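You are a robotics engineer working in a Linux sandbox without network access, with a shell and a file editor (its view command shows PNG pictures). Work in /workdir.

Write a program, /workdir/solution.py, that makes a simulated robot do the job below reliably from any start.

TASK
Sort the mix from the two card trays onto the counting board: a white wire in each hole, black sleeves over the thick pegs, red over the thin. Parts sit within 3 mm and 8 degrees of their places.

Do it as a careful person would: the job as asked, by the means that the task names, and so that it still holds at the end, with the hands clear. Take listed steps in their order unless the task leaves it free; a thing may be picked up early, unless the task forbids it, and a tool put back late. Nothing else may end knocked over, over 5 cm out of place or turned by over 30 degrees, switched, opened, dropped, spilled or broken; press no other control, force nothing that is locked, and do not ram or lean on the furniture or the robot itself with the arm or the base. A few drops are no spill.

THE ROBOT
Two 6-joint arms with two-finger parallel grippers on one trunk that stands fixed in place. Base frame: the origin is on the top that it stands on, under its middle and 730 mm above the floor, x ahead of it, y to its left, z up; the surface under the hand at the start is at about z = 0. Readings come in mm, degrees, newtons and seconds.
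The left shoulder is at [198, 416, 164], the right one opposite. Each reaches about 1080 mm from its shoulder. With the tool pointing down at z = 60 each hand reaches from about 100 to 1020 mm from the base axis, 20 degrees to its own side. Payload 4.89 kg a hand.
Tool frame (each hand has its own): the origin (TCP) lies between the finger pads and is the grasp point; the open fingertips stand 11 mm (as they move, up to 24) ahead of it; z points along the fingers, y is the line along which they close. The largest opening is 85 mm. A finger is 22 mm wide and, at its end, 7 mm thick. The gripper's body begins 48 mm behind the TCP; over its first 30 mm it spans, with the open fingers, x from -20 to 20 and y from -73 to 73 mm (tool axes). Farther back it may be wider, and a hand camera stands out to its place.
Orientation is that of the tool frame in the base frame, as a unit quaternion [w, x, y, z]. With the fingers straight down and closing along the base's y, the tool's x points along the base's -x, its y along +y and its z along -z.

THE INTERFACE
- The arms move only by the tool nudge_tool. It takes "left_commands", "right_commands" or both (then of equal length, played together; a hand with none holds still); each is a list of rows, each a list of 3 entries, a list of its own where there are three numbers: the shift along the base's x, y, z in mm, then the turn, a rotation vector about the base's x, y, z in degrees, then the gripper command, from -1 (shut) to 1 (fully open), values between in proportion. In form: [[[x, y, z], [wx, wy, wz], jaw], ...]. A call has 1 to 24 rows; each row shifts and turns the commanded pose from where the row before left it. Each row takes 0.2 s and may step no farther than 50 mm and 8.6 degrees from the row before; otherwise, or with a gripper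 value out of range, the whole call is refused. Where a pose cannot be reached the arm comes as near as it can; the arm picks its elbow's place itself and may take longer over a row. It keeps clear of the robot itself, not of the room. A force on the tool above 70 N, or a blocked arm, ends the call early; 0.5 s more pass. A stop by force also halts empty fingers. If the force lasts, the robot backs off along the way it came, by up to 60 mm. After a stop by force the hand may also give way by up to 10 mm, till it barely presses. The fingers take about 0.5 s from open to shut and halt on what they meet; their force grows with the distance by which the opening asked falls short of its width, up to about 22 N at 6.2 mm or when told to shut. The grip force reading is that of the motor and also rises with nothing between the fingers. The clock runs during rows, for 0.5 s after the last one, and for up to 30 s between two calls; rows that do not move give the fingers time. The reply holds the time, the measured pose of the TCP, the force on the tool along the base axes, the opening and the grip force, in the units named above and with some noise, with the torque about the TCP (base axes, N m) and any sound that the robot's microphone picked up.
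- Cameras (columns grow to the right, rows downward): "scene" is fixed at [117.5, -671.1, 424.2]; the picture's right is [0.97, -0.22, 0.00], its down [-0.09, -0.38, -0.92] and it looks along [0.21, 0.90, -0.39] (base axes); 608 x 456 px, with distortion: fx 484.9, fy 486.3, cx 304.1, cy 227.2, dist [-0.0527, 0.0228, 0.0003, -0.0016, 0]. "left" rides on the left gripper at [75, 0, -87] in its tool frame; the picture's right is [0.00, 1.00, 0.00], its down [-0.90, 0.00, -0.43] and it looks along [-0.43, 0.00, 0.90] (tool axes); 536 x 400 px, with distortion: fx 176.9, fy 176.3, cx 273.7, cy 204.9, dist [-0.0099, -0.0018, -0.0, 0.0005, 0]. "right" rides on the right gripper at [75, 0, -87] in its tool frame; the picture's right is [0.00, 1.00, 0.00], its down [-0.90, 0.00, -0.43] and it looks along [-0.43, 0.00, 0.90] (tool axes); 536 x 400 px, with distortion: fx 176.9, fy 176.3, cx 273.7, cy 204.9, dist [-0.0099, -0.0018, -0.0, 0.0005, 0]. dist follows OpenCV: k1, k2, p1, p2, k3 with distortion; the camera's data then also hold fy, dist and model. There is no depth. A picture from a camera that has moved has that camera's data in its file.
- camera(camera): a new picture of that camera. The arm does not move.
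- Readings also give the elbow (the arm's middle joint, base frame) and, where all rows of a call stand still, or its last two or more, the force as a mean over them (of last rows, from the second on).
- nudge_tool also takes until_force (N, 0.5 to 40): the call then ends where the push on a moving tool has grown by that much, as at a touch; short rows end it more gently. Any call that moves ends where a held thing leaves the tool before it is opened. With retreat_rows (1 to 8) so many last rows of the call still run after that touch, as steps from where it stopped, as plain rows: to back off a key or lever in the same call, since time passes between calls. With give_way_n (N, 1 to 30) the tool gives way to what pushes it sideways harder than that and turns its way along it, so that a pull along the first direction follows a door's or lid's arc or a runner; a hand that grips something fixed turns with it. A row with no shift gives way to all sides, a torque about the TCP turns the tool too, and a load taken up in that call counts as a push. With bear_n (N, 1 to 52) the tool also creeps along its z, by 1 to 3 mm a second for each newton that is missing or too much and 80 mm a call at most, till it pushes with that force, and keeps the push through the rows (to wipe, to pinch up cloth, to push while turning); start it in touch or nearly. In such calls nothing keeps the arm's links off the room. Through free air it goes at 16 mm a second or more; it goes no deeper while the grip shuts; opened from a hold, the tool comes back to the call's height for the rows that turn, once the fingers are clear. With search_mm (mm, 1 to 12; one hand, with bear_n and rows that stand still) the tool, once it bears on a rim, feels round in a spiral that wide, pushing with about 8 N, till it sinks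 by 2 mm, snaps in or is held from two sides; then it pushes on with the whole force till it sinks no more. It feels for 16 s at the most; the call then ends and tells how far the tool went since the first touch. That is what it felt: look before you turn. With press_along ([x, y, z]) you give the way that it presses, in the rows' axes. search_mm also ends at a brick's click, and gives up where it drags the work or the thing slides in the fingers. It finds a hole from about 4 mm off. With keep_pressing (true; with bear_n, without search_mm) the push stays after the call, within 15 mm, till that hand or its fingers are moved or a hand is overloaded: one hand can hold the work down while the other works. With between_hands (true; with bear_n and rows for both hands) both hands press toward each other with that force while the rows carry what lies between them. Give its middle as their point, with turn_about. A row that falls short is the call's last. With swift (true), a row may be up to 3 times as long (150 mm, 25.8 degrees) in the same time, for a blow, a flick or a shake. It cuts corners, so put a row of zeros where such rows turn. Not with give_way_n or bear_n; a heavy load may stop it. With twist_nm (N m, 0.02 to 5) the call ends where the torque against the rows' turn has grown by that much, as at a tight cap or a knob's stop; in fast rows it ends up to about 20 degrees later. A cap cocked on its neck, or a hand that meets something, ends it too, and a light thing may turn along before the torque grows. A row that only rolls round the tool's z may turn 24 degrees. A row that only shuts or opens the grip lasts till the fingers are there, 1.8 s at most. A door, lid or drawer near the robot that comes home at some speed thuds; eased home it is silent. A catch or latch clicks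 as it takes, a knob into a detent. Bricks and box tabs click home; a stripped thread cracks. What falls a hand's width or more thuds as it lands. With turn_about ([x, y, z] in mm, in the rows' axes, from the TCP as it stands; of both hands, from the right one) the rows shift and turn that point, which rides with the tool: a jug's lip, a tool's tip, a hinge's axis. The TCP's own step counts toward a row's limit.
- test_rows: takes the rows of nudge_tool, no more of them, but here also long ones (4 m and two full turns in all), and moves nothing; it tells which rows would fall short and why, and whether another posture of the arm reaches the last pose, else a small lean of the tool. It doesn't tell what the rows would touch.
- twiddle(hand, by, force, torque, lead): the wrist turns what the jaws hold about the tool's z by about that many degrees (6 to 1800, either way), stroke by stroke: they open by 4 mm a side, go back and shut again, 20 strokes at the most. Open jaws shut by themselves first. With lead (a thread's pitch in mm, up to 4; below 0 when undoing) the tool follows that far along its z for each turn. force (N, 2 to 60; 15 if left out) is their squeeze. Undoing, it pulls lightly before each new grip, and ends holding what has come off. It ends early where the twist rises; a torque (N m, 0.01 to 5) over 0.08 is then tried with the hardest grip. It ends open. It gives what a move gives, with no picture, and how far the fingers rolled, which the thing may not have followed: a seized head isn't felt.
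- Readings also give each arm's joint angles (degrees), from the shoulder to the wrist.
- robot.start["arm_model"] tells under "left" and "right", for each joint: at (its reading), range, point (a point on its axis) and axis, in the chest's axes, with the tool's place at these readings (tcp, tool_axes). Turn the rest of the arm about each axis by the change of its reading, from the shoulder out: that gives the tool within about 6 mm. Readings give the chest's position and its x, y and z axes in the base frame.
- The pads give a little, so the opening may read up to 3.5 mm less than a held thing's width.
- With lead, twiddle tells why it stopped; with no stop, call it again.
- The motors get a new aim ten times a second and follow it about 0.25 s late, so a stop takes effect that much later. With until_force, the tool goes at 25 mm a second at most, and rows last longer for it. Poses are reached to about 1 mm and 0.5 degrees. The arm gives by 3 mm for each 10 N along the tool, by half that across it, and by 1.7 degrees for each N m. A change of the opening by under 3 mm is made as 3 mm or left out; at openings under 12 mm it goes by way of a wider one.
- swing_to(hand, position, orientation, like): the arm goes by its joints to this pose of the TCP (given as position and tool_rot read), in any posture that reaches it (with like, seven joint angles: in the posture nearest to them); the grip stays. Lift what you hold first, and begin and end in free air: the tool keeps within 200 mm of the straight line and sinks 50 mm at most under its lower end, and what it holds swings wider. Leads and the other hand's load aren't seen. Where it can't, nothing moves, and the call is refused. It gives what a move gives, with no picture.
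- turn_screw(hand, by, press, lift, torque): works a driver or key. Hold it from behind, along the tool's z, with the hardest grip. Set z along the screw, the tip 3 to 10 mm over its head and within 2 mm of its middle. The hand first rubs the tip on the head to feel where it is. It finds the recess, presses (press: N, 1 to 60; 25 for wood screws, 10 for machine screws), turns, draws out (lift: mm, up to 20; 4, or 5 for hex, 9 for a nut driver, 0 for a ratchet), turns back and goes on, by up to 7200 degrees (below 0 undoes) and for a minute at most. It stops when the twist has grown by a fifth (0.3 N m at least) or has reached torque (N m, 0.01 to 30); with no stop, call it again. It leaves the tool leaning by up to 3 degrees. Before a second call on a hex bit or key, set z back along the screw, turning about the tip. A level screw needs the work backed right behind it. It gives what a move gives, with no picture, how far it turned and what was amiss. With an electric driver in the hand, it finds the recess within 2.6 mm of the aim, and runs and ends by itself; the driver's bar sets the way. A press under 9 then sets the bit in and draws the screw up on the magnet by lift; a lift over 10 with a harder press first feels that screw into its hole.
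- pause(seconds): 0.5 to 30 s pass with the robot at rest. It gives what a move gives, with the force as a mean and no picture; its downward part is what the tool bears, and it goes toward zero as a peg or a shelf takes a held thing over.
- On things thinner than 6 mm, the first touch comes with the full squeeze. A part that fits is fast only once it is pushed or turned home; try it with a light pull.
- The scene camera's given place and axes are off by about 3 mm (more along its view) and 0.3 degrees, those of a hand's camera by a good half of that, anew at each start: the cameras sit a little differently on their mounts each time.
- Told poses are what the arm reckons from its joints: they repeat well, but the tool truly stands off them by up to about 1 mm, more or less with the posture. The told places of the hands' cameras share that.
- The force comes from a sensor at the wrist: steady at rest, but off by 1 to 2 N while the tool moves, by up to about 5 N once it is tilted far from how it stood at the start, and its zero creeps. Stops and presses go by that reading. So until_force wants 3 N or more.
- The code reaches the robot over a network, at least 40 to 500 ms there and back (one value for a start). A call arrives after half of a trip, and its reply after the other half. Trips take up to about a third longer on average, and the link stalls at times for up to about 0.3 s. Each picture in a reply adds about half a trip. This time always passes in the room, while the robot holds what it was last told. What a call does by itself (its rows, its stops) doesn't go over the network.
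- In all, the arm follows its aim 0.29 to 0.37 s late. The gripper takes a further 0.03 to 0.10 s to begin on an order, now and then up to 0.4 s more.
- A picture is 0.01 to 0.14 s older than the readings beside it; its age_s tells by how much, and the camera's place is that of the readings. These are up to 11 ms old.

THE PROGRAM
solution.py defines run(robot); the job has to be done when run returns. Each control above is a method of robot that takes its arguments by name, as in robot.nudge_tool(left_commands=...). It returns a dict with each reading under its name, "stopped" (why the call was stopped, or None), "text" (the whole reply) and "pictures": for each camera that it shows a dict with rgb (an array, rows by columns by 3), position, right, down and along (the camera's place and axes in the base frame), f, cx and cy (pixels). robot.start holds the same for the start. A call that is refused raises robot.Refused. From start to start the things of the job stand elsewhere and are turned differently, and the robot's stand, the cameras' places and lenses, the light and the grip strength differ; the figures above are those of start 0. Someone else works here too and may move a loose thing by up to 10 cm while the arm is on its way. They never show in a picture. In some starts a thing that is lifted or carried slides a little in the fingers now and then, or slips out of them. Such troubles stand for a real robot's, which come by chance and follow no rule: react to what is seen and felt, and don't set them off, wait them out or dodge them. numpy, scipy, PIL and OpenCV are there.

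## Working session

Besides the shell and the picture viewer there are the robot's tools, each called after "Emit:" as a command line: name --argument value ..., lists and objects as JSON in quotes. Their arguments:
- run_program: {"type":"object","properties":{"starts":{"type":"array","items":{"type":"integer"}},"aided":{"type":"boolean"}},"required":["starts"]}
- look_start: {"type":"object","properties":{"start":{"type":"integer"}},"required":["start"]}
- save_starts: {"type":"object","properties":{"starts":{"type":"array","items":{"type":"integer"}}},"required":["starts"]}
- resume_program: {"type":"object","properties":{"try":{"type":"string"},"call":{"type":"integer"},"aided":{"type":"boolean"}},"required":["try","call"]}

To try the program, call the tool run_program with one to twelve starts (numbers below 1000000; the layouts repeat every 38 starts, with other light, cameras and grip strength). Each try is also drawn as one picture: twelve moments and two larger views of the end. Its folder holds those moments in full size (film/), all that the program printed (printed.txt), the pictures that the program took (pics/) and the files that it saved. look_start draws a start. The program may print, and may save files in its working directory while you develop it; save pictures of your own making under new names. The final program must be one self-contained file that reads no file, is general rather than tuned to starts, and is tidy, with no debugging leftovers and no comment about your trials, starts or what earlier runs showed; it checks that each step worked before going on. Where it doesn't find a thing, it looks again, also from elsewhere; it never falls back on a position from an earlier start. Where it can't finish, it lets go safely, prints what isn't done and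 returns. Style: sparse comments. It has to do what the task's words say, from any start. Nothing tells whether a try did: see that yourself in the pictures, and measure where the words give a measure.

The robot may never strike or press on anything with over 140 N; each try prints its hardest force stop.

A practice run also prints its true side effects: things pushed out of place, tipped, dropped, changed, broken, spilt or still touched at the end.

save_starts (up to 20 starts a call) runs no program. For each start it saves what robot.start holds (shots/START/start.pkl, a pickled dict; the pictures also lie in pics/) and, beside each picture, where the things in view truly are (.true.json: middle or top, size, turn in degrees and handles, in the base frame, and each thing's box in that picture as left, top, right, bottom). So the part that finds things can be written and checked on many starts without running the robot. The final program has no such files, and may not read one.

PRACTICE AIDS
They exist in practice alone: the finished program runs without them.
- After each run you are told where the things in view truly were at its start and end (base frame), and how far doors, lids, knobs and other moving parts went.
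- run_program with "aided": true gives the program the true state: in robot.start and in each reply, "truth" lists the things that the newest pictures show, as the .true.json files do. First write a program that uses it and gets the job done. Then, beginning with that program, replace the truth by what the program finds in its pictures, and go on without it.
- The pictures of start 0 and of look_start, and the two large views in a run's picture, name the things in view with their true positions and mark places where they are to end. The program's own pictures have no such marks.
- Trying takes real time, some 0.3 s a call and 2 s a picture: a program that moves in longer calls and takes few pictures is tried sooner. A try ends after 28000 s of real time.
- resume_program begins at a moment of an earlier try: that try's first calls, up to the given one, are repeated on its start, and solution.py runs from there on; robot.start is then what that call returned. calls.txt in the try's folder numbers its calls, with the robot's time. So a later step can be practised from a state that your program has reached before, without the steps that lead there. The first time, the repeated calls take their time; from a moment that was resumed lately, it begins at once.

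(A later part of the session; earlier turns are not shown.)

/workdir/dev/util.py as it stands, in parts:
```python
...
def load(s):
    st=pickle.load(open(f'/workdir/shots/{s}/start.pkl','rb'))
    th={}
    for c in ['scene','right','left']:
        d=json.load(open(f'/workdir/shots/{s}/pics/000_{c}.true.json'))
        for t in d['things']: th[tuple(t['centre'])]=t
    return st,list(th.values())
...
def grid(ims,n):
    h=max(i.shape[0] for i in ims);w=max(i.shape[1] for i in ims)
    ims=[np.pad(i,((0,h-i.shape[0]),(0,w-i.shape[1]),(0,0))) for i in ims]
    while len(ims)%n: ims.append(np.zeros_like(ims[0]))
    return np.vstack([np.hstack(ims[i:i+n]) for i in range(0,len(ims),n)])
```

View /workdir/v/a.png

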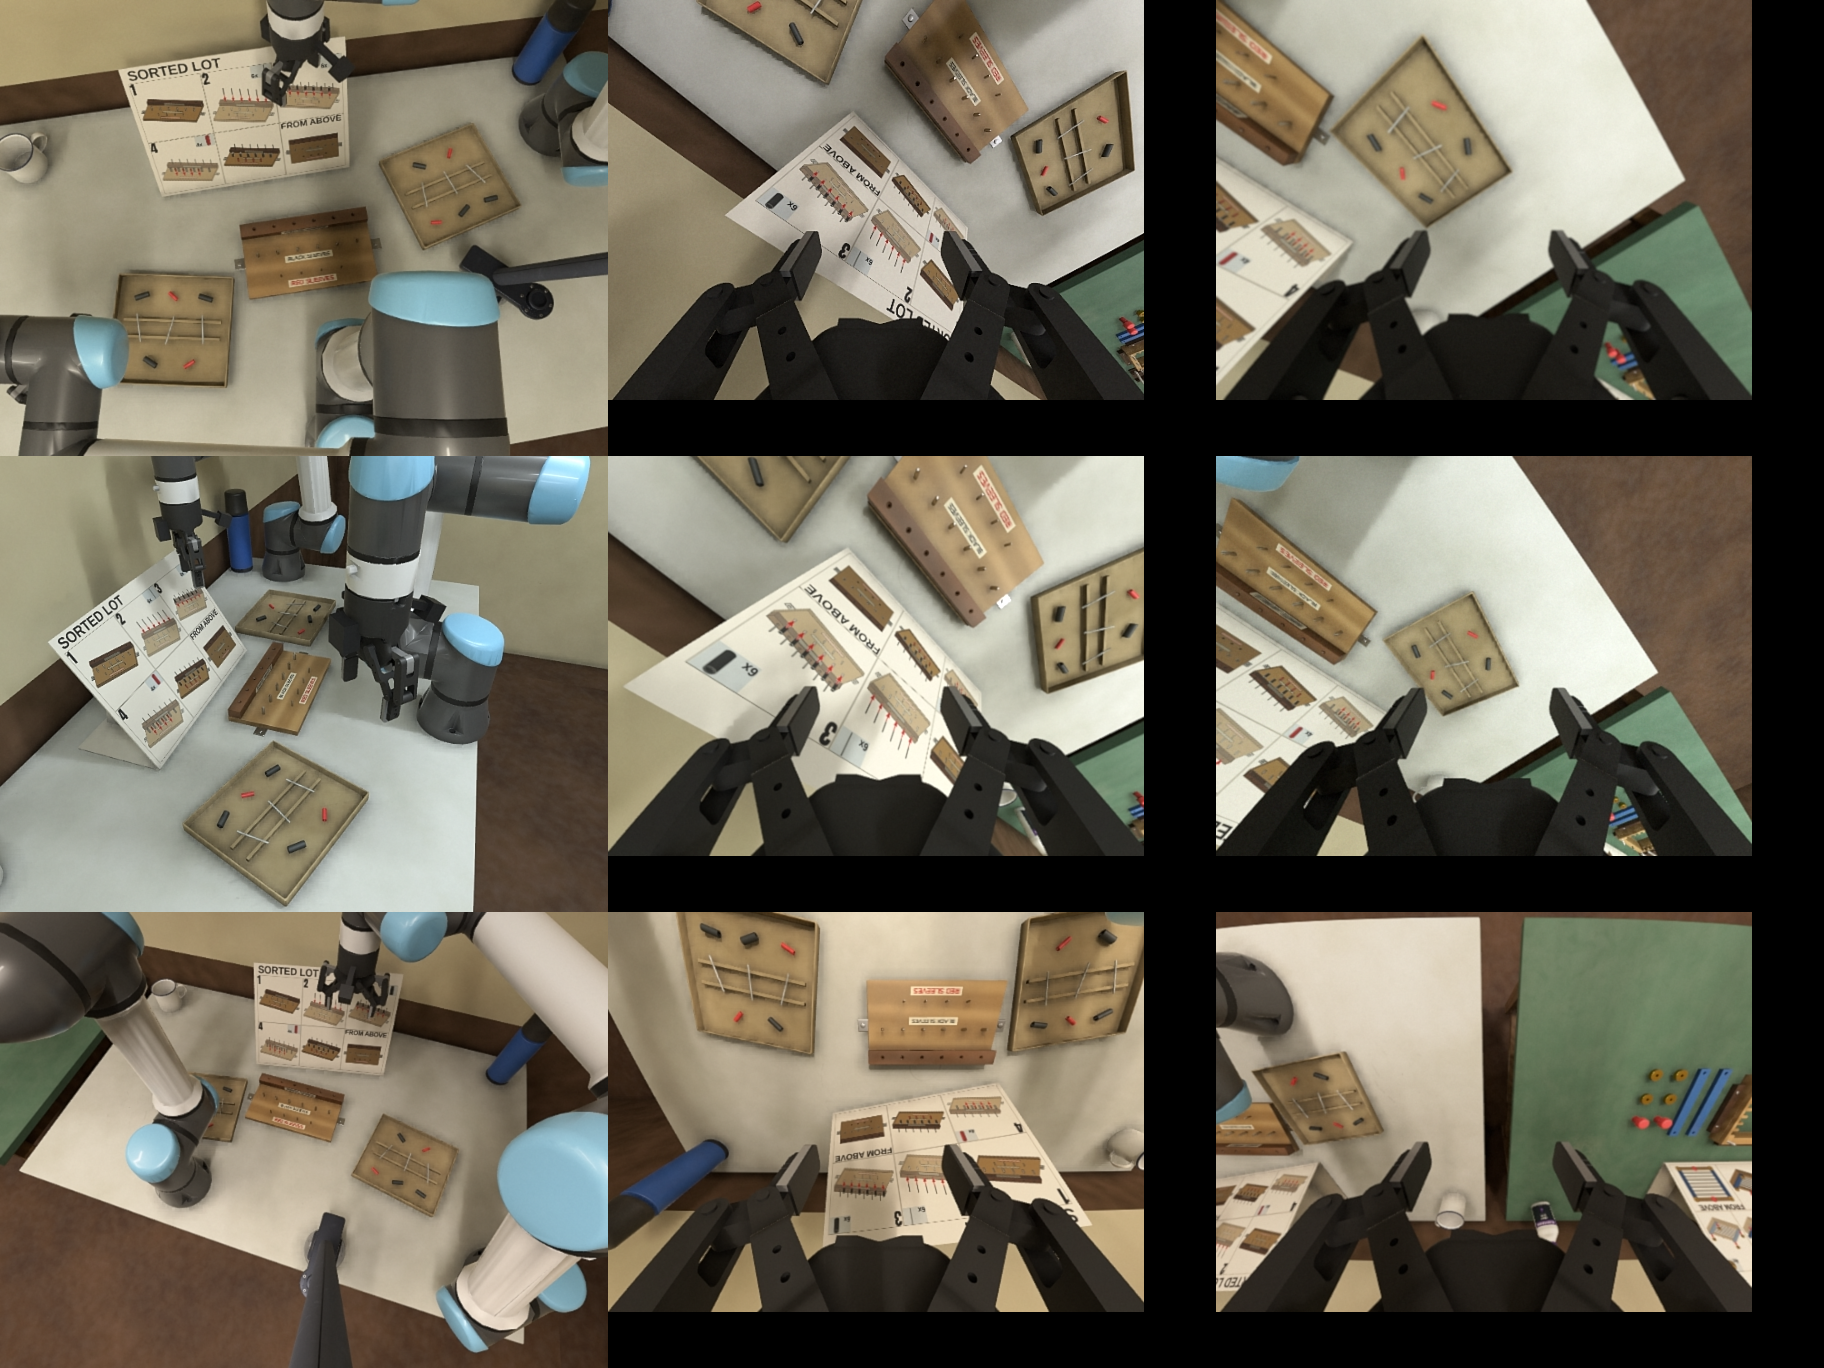

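View /workdir/v/b.png

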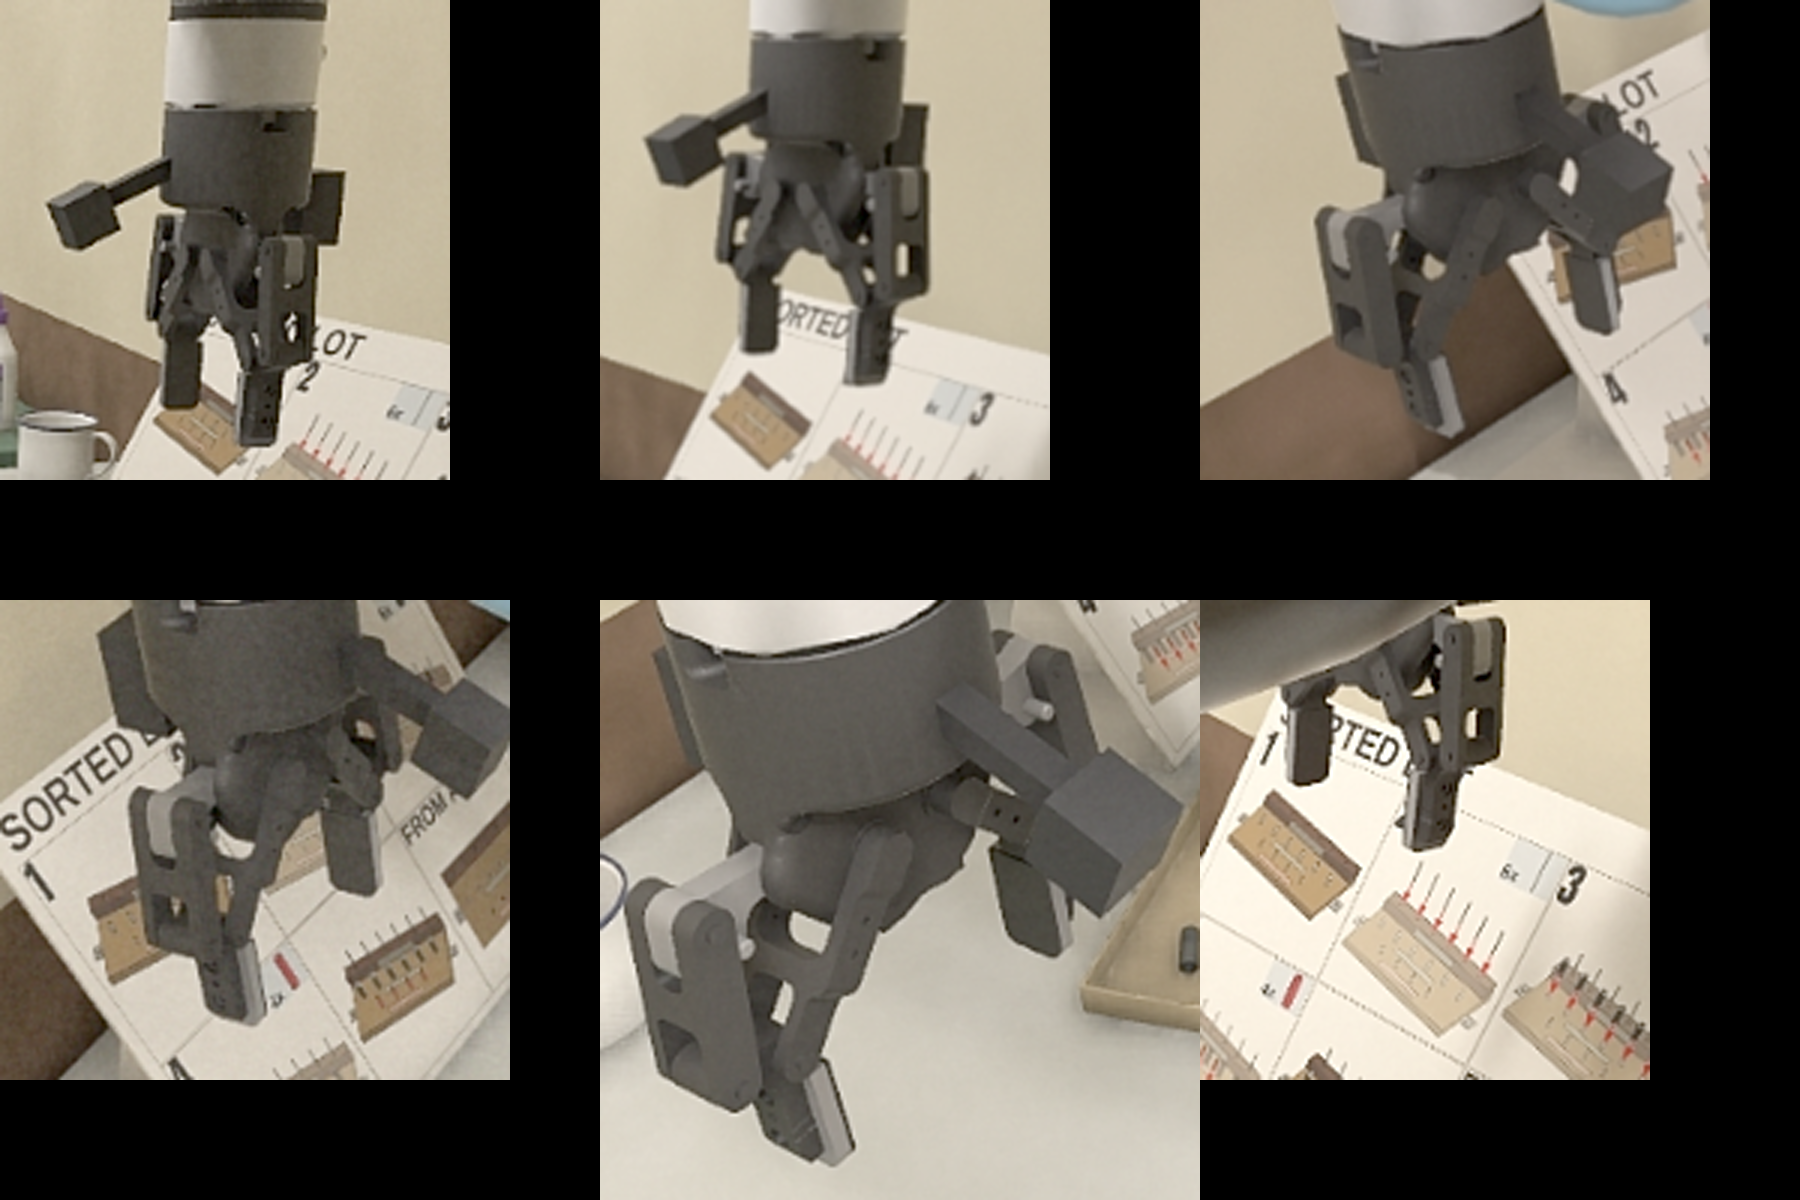

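```bash
cd /workdir; cat > dev/basic.py <<'E'
import pickle, time
import numpy as np
from scipy.spatial.transform import Rotation as Rot
def quat(q): return Rot.from_quat([q[1],q[2],q[3],q[0]]).as_matrix()
def ori(az,tilt):
    # tilt>0: fingers lean toward az with the camera underneath; tilt<0: camera on top, fingers lean to -az
    R0=np.diag([-1.,1,-1])
    return Rot.from_euler('z',az,degrees=True).as_matrix()@Rot.from_euler('y',-tilt,degrees=True).as_matrix()@R0
class B:
    def __init__(s,robot):
        s.r=robot;s.last=robot.start;s.jaw={'left':1.,'right':1.};s.log=[]
    def pose(s,h): return np.array(s.last[h+'_position']),quat(s.last[h+'_tool_rot'])
    def go(s,h,p=None,R=None,jaw=None,step=45,hold=0,**kw):
        p0,R0=s.pose(h)
        p=p0 if p is None else np.array(p,float);R=R0 if R is None else R
        if jaw is not None: s.jaw[h]=jaw
        w=Rot.from_matrix(R@R0.T).as_rotvec(degrees=True);d=p-p0
        n=int(max(1,np.ceil(np.linalg.norm(d)/step),np.ceil(np.linalg.norm(w)/8.4)))
        rows=[[(d/n).tolist(),(w/n).tolist(),s.jaw[h]]]*n+[[[0,0,0],[0,0,0],s.jaw[h]]]*hold
        for i in range(0,len(rows),24):
            s.last=s.r.nudge_tool(**{h+'_commands':rows[i:i+24]},**kw)
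            if s.last['stopped']: break
        p1,R1=s.pose(h)
        print(h,'t',s.last['t'],'to',p.round(1),'err',(p1-p).round(2),Rot.from_matrix(R1@R.T).as_rotvec(degrees=True).round(2),'F',s.last[h+'_force'],'w',s.last[h+'_gripper_width'],s.last[h+'_grip_force'],s.last['stopped'],list(s.last['pictures']),s.last[h+'_joint angles'])
    def shot(s,c,tag=''):
        r=s.r.camera(camera=c);s.last=r if 'left_position' in r else s.last
        d=dict(r);d['tag']=tag;d['cam']=c;d['pictures']={c:dict(r['pictures'][c])}
        s.log.append(d);return r
    def save(s): pickle.dump(s.log,open('log.pkl','wb'))
E
cat dev/basic.py > solution.py; cat >> solution.py <<'E'
def run(robot):
    b=B(robot);h='right'
    t=time.time()
    b.go(h,[380,100,280]);print(b.last['text']);print(time.time()-t,type(b.last),list(b.last))
    b.go(h,[400,200,200]);r=b.shot(h);print(r['text']);print(time.time()-t)
    b.go(h,[400,200,90],hold=2);b.shot(h)
    b.go(h,[400,160,75],hold=2);b.shot(h)
    b.go(h,[400,250,75],hold=2);b.shot(h)
    b.go(h,[430,200,120],hold=2);b.shot(h)
    b.go(h,[380,200,120],ori(0,25),hold=2);b.shot(h)
    b.go(h,[400,200,80],ori(0,40),hold=2);b.shot(h)
    b.go(h,[400,160,70],ori(0,45),hold=2);b.shot(h);b.shot('scene')
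    b.go(h,[400,250,70],ori(0,45),hold=2);b.shot(h)
    b.go(h,[350,100,150],ori(0,0))
    b.go(h,[330,-150,150],ori(0,0),hold=2);b.shot(h)
    b.go(h,[300,-150,50],ori(0,0),hold=2);b.shot(h)
    b.go(h,[420,-150,50],ori(0,0),hold=2);b.shot(h)
    b.go(h,[420,-140,60],ori(0,45),hold=2);b.shot(h)
    for j in [.5,0,-.5,-.7,-.8,-.9,-1]:
        b.go(h,jaw=j,hold=3);b.shot(h)
    b.save();print(time.time()-t)
E
```

```text
(no output)
```

Emit:
run_program --starts '[0]' --aided true

```text
start 0: the program ran to its end; ended at 56 s after 43 calls; force stops 0; side effects: none; picture: runs/004_start0/film.png
truly, at the start (base frame, mm): white wire offcut middle [288.0, 544.0, 13.0], turned -169.0 degrees; black rubber sleeve middle [352.0, 556.0, 10.0], turned -150.0 degrees; red plastic sleeve middle [365.0, 493.0, 8.0], turned -150.0 degrees; white wire offcut middle [296.0, 480.0, 13.0], turned 8.0 degrees; black rubber sleeve middle [374.0, 426.0, 10.0], turned -150.0 degrees; black rubber sleeve middle [227.0, 503.0, 10.0], turned -150.0 degrees; white wire offcut middle [311.0, 416.0, 13.0], turned -170.0 degrees; red plastic sleeve middle [239.0, 426.0, 8.0], turned -150.0 degrees; red plastic sleeve middle [248.0, -78.0, 8.0], turned 7.0 degrees; white wire offcut middle [311.0, -95.0, 13.0], turned 7.0 degrees; black rubber sleeve middle [372.0, -130.0, 10.0], turned 7.0 degrees; black rubber sleeve middle [233.0, -144.0, 10.0], turned 7.0 degrees; white wire offcut middle [300.0, -160.0, 13.0], turned 167.0 degrees; red plastic sleeve middle [356.0, -207.0, 8.0], turned 7.0 degrees; white wire offcut middle [284.0, -220.0, 13.0], turned -10.0 degrees; black rubber sleeve middle [220.0, -211.0, 10.0], turned 7.0 degrees
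truly, at the end (base frame, mm): white wire offcut middle [288.0, 544.0, 13.0], turned -169.0 degrees; black rubber sleeve middle [352.0, 556.0, 10.0], turned -150.0 degrees; red plastic sleeve middle [365.0, 493.0, 8.0], turned -150.0 degrees; white wire offcut middle [296.0, 480.0, 13.0], turned 8.0 degrees; black rubber sleeve middle [374.0, 426.0, 10.0], turned -150.0 degrees; black rubber sleeve middle [227.0, 503.0, 10.0], turned -150.0 degrees; white wire offcut middle [311.0, 416.0, 13.0], turned -170.0 degrees; red plastic sleeve middle [239.0, 426.0, 8.0], turned -150.0 degrees; red plastic sleeve middle [248.0, -78.0, 8.0], turned 7.0 degrees; white wire offcut middle [311.0, -95.0, 13.0], turned 7.0 degrees; black rubber sleeve middle [372.0, -130.0, 10.0], turned 7.0 degrees; black rubber sleeve middle [233.0, -144.0, 10.0], turned 7.0 degrees; white wire offcut middle [300.0, -160.0, 13.0], turned 167.0 degrees; red plastic sleeve middle [356.0, -207.0, 8.0], turned 7.0 degrees; white wire offcut middle [284.0, -220.0, 13.0], turned -10.0 degrees; black rubber sleeve middle [220.0, -211.0, 10.0], turned 7.0 degrees
 to [380. 200. 120.] err [-0.2 -0.2  0.1] [0.11 0.04 0.02] F [0.3, -1.0, 0.0] w 85.3 0.1 None [] [58.9, 30.7, 0.0, 92.3, 136.7, 111.2, 56.3]
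right t 17.9 to [400. 200.  80.] err [ 0.   0.  -0.4] [-0.04  0.01  0.11] F [1.0, -0.8, 0.9] w 85.3 0.0 None [] [61.5, 37.5, 0.0, 96.7, 156.1, 124.3, 54.6]
right t 20.1 to [400. 160.  70.] err [ 0.4 -0.3  0.3] [-0.02  0.08 -0.26] F [0.3, -0.9, 1.6] w 85.3 0.0 None [] [60.9, 36.8, 0.0, 104.6, 167.0, 128.2, 52.1]
right t 23.3 to [400. 250.  70.] err [-0.7  0.3 -0.1] [0.11 0.08 0.04] F [0.4, -1.5, 0.9] w 85.3 0.1 None [] [64.7, 44.4, 0.0, 88.3, 156.0, 129.6, 56.2]
right t 26.1 to [350. 100. 150.] err [ 0.3  0.3 -0.1] [ 0.34 -0.23  0.11] F [0.1, 0.3, 0.3] w 85.3 0.1 None [] [47.8, 17.7, 0.0, 99.2, 117.3, 90.0, 47.7]
right t 28.7 to [ 330. -150.  150.] err [ 0.   0.1 -0.7] [-0.23  0.    0.11] F [0.4, 0.3, 0.5] w 85.3 0.2 None [] [24.5, -11.6, 0.0, 130.4, 118.7, 90.1, 24.4]
right t 31.2 to [ 300. -150.   50.] err [-0.3 -0.1  0.3] [-0.23  0.    0.11] F [1.0, -0.1, 0.4] w 85.3 0.1 None [] [26.7, -2.9, 0.0, 141.9, 138.9, 90.1, 26.6]
right t 33.8 to [ 420. -150.   50.] err [ 1.   0.  -0.2] [ 0.23  0.11 -0.34] F [-0.2, -0.2, 0.4] w 85.3 0.0 None [] [19.4, 9.2, 0.0, 128.8, 138.1, 89.8, 19.7]
right t 37.0 to [ 420. -140.   60.] err [-0.9 -0.1  0.6] [-0.15 -0.13  0.06] F [-0.4, -1.4, 0.2] w 85.3 0.1 None [] [32.8, 23.6, 0.0, 147.2, 210.9, 112.6, 24.3]
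right t 40.1 to [ 419.1 -140.1   60.6] err [ 0.1 -0.1 -0.1] [0. 0. 0.] F [-0.1, -1.6, 0.4] w 64.0 0.1 None [] [32.8, 23.6, 0.0, 147.2, 210.9, 112.6, 24.3]
right t 42.7 to [ 419.2 -140.2   60.5] err [ 0.   0.  -0.1] [0. 0. 0.] F [-0.2, -1.3, 0.4] w 42.1 0.1 None [] [32.8, 23.6, 0.0, 147.2, 210.9, 112.6, 24.3]
right t 45.3 to [ 419.2 -140.2   60.4] err [-0.1  0.   0. ] [0. 0. 0.] F [-0.1, -1.6, 0.2] w 21.3 0.1 None [] [32.8, 23.6, 0.0, 147.2, 210.9, 112.6, 24.3]
right t 47.9 to [ 419.1 -140.2   60.4] err [ 0.   0.  -0.1] [0. 0. 0.] F [-0.5, -1.6, 0.4] w 13.2 0.0 None [] [32.8, 23.6, 0.0, 147.2, 210.9, 112.6, 24.3]
right t 50.5 to [ 419.1 -140.2   60.3] err [0. 0. 0.] [0. 0. 0.] F [-0.1, -1.7, 0.4] w 8.1 0.1 None [] [32.8, 23.6, 0.0, 147.2, 210.9, 112.6, 24.3]
right t 53.0 to [ 419.1 -140.2   60.3] err [ 0.   0.  -0.1] [0. 0. 0.] F [-0.3, -1.5, 0.2] w 4.3 0.0 None [] [32.8, 23.6, 0.0, 147.2, 210.9, 112.6, 24.3]
right t 55.6 to [ 419.1 -140.2   60.2] err [0.  0.1 0. ] [-0.04  0.    0.11] F [0.2, -1.6, 0.4] w 0.0 18.0 None [] [32.8, 23.6, 0.0, 147.2, 210.9, 112.6, 24.3]
28.517462730407715
```

```bash
cd /workdir; ls runs/004_start0 runs/004_start0/pics | head -70; head -c 3000 runs/004_start0/printed.txt; cd dev; python3 -c "
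from util import *
L=pickle.load(open('../runs/004_start0/log.pkl','rb'))
ims=[list(d['pictures'].values())[0]['rgb'][:400,:536] for d in L]
for i,im in enumerate(ims): ims[i]=im.copy();cv2.putText(ims[i],str(i),(3,15),0,.5,(255,255,0),1)
save('a',grid(ims[:15],3))
"
```

```text
runs/004_start0:
calls.txt
film
film.png
log.pkl
pics
printed.txt
solution.py

runs/004_start0/pics:
000_left.json
000_left.png
000_right.json
000_right.png
000_scene.json
000_scene.png
003_right.json
003_right.png
006_right.json
006_right.png
008_right.json
008_right.png
010_right.json
010_right.png
013_right.json
013_right.png
015_right.json
015_right.png
018_right.json
018_right.png
020_right.json
020_right.png
021_scene.json
021_scene.png
023_right.json
023_right.png
027_right.json
027_right.png
029_right.json
029_right.png
032_right.json
032_right.png
034_right.json
034_right.png
037_right.json
037_right.png
039_right.json
039_right.png
042_right.json
042_right.png
044_right.json
044_right.png
047_right.json
047_right.png
049_right.json
049_right.png
052_right.json
052_right.png
right t 1.4 to [380. 100. 280.] err [-0.2  0.5 -0.5] [-0.11 -0.11 -0.  ] F [0.0, 0.2, 0.2] w 85.3 0.1 None [] [45.9, 14.7, 0.0, 83.2, 98.0, 90.2, 45.9]
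t: 1.4
left_position: [207.0, 920.2, 332.3]
left_tool_rot: [0.0, 0.0, 1.0, 0.0]
left_force: [0.1, 0.1, 0.0]
left_torque: [-0.02, 0.02, 0.0]
left_gripper_width: 85.3
left_grip_force: 0.1
left_joint angles: [-88.5, 1.7, 0.0, 90.5, 92.1, 90.0, -88.5]
left_elbow: [67.0, 432.0, 588.9]
right_position: [379.8, 100.5, 279.5]
right_tool_rot: [0.002, 0.0, 1.0, -0.001]
right_force: [0.0, 0.2, 0.2]
right_torque: [-0.01, 0.01, -0.01]
right_gripper_width: 85.3
right_grip_force: 0.1
right_joint angles: [45.9, 14.7, 0.0, 83.2, 98.0, 90.2, 45.9]
right_elbow: [130.0, -338.1, 575.0]
right joints allow a turn about the tool's z of: [130.0, -220.0]
chest position: [0.0, 0.0, 164.2]
chest axes: [[1.0, 0.0, 0.0], [0.0, 1.0, 0.0], [0.0, 0.0, 1.0]]
0.459794282913208 <class 'dict'> ['stopped', 'text', 't', 'left_position', 'left_tool_rot', 'left_force', 'left_torque', 'left_gripper_width', 'left_grip_force', 'left_joint angles', 'left_elbow', 'right_position', 'right_tool_rot', 'right_force', 'right_torque', 'right_gripper_width', 'right_grip_force', 'right_joint angles', 'right_elbow', "right joints allow a turn about the tool's z of", 'chest position', 'chest axes', 'truth', 'pictures']
right t 3.2 to [400. 200. 200.] err [ 0.2 -0.3 -0.3] [-0.    0.11 -0.  ] F [0.3, -0.1, 0.3] w 85.3 0.1 None [] [50.3, 30.0, 0.0, 73.3, 103.3, 90.1, 50.3]
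taken
1.5439531803131104
right t 5.9 to [400. 200.  90.] err [-0.3 -0.2  0.5] [0.11 0.   0.  ] F [0.2, -0.4, 0.8] w 85.3 0.1 None [] [50.4, 35.2, 0.0, 81.9, 117.2, 90.0, 50.4]
right t 8.2 to [400. 160.  75.] err [ 0.5  0.5 -0.6] [0. 0. 0.] F [0.3, 0.0, 0.6] w 85.3 0.0 None [] [48.1, 32.2, 0.0, 89.7, 122.0, 90.0, 48.1]
right t 10.5 to [400. 250.  75.] err [ 0.  -0.3  0.5] [0. 0. 0.] F [-0.3, -0.5, 0.0] w 85.3 0.0 None [] [52.8, 41.7, 0.0, 73.0, 114.8, 90.1, 52.8]
right t 12.9 to [430. 200. 120.] err [0.1 0.2 0.2] [0. 0. 0.] F [0.1, 0.4, 0.3] w 85.3 0.1 None [] [48.5, 35.5, 0.0, 76.7, 112.3, 90.0, 48.5]
right t 15.5 to [380. 200. 120.] err [-0.2 -0.2  0.1] [0.11 0.04 0.02] F [0.3, -1.0, 0.0] w 85.3 0.1 None [] [58.9, 30.7, 0.0, 92.3, 136.7, 111.2, 56.3]
right t 17.9 to [400. 200.  80.] err [ 0.   0.  -0.4] [-0.04  0.01  0.11] F [1.0, -0.8, 0.9] w 85.3 0.0 None [] [61.5, 37.5, 0.0, 96.7, 156.1, 124.3, 54.6]
right t 20.1 to [400. 160.  70.] err [ 0.4 -0.3  0.3] [-0.02  0.08 -0.26] F [0.3, -0.9, 1.6] w 85.3 0.0 None [] [60.9, 36.8, 0.0, 104.6, 167.0, 128.2, 52.1]
right t 23.3 to [400. 250.  70.] err [-0.7  0.3 -0.1] [0.11 0.08 0.04] F [0.4, -1.5, 0.9] w 85.3 0.1 None [] [64.7, 44.4, 0.0, 88.3, 156.0, 129.6, 56.2]
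right t 26.1 to [350. 100. 150.] err [ 0.3  0.3 -0.1] [ 0.34 -0.23  0.11] F [0.1, 0.3, 0.3] w 85.3 0.1 None [] [47.8, 17.7, 0.0, 99.2, 117.3, 90.0, 47.7]
right t 28.7 to [ 330. -150.  150.] err [ 0.   0.1 -0.7] [-0.23  0.    0.11] F [0.4, 0.3, 0.5] w 85.3 0.2 None [] [24.5, -11.6, 0.
```

View /workdir/v/a.png

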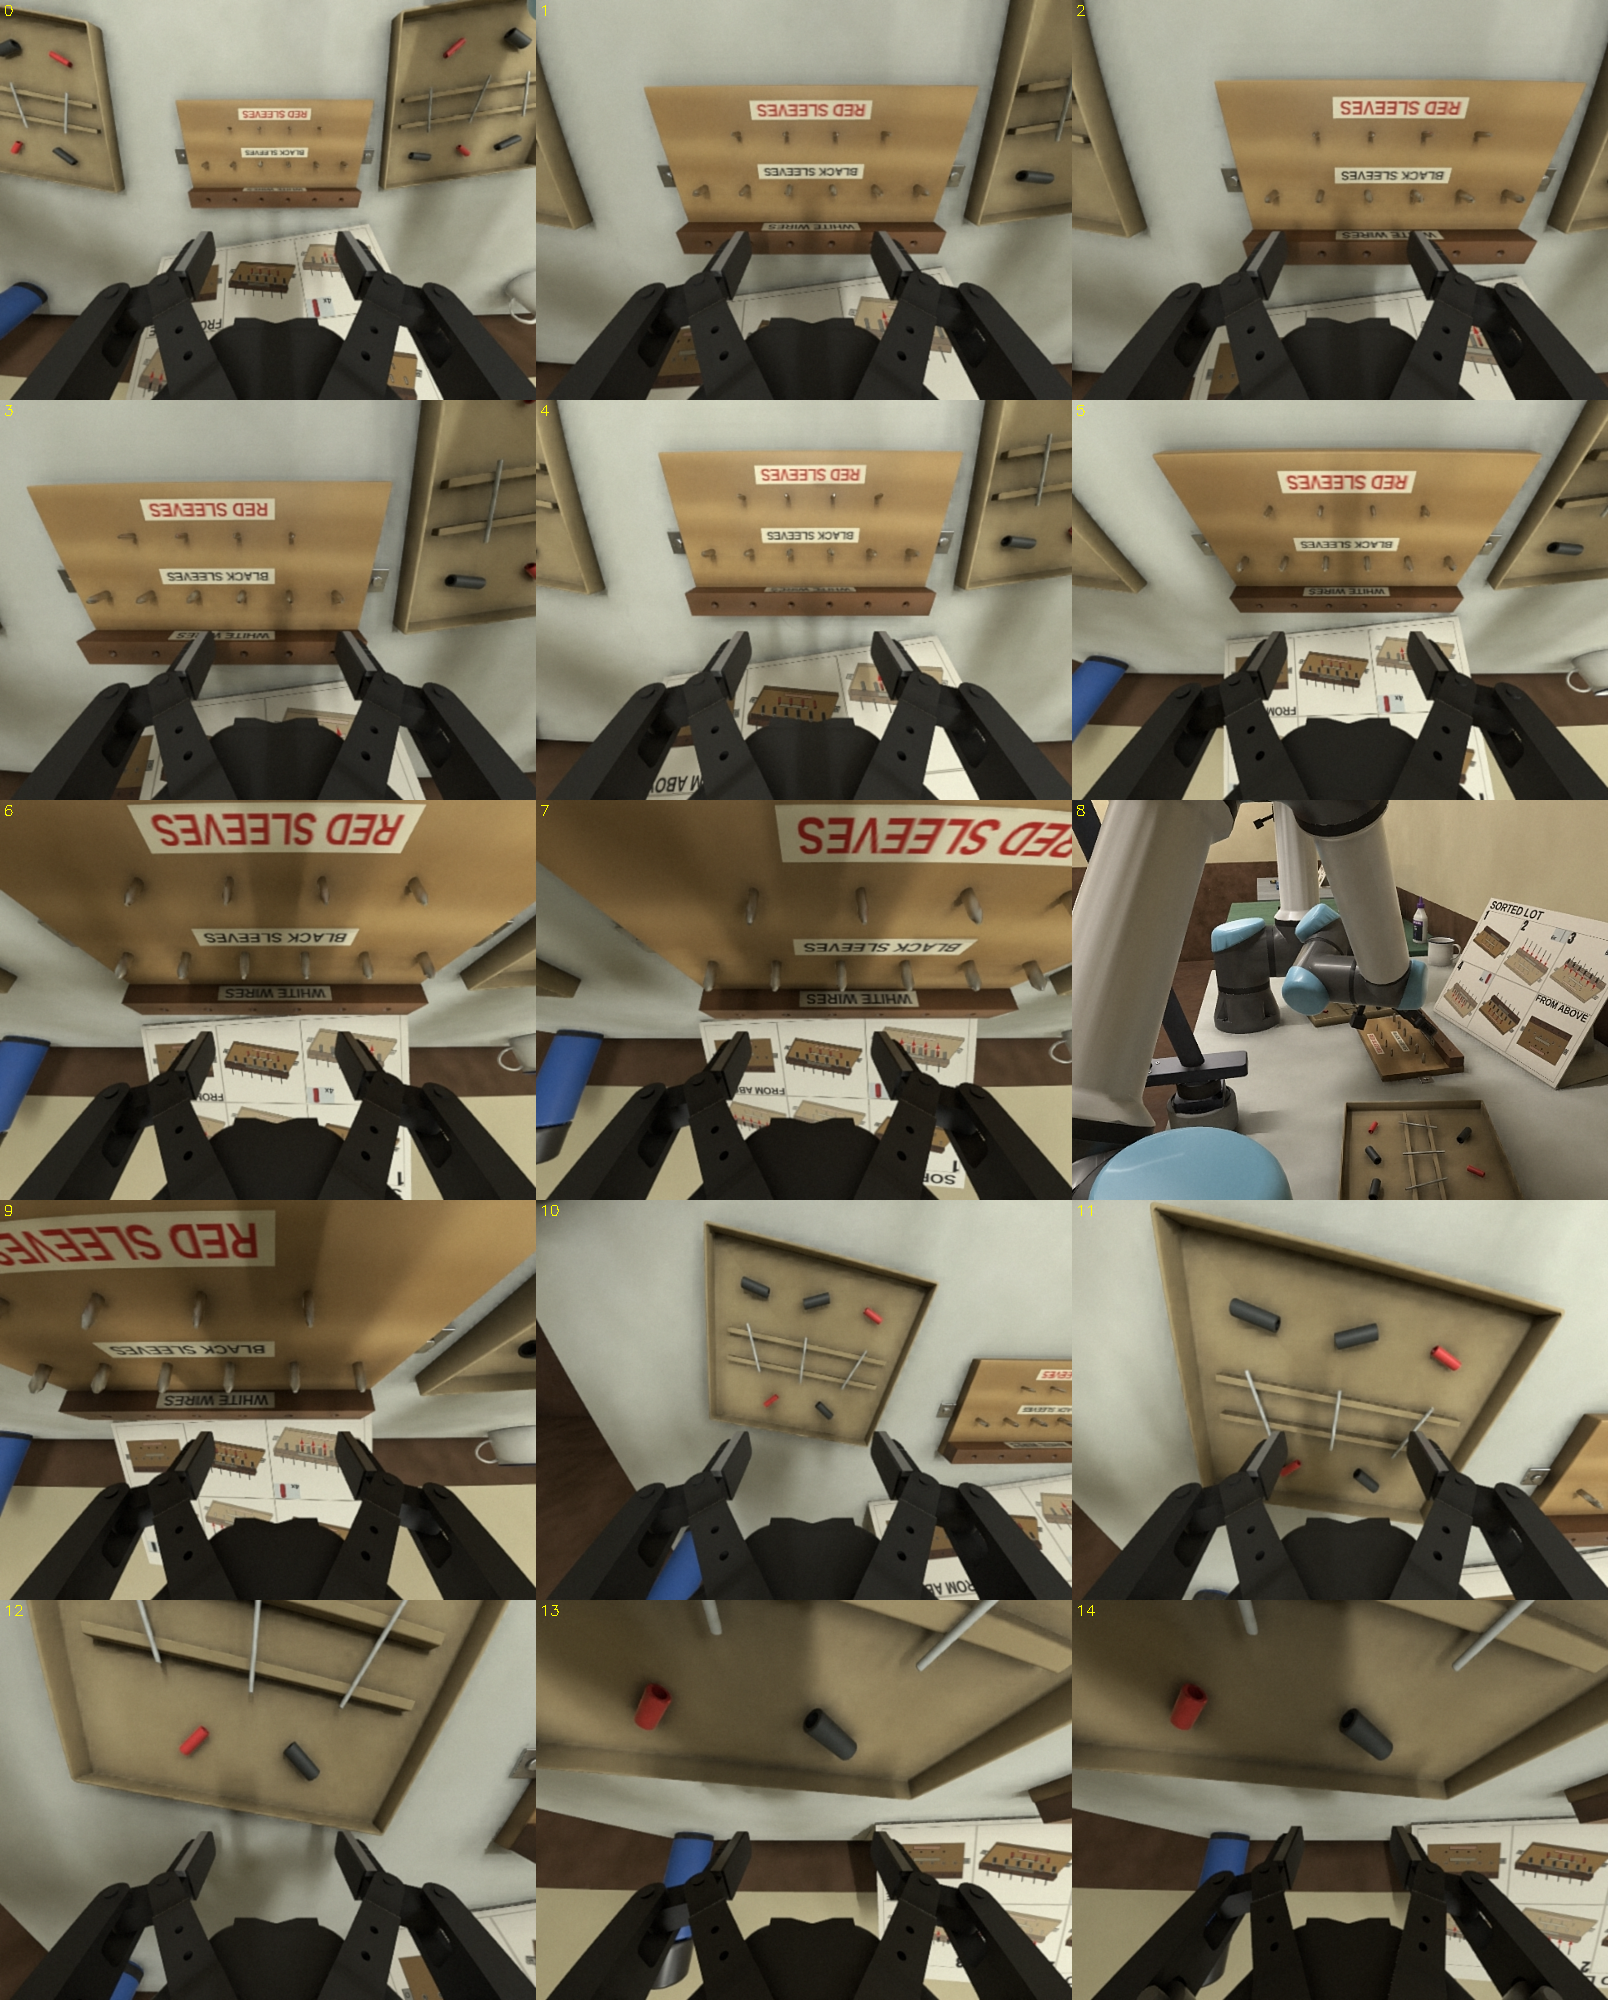

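```bash
cd /workdir/dev; python3 -c "
from util import *
L=pickle.load(open('../runs/004_start0/log.pkl','rb'))
P=[list(d['pictures'].values())[0] for d in L]
def crop(i,x0,y0,x1,y1,k,g=1): return cv2.resize((255*(P[i]['rgb'][y0:y1,x0:x1]/255.)**g).astype(np.uint8),None,fx=k,fy=k,interpolation=cv2.INTER_CUBIC)
save('a',grid([crop(7,150,70,480,230,5,.7),crop(4,110,40,440,225,5,.8)],1))
save('b',grid([crop(13,90,70,340,170,6,.6),np.hstack([crop(i,230,200,320,300,5,.6) for i in (16,18,19)])],1))
"
```

```text
(no output)
```

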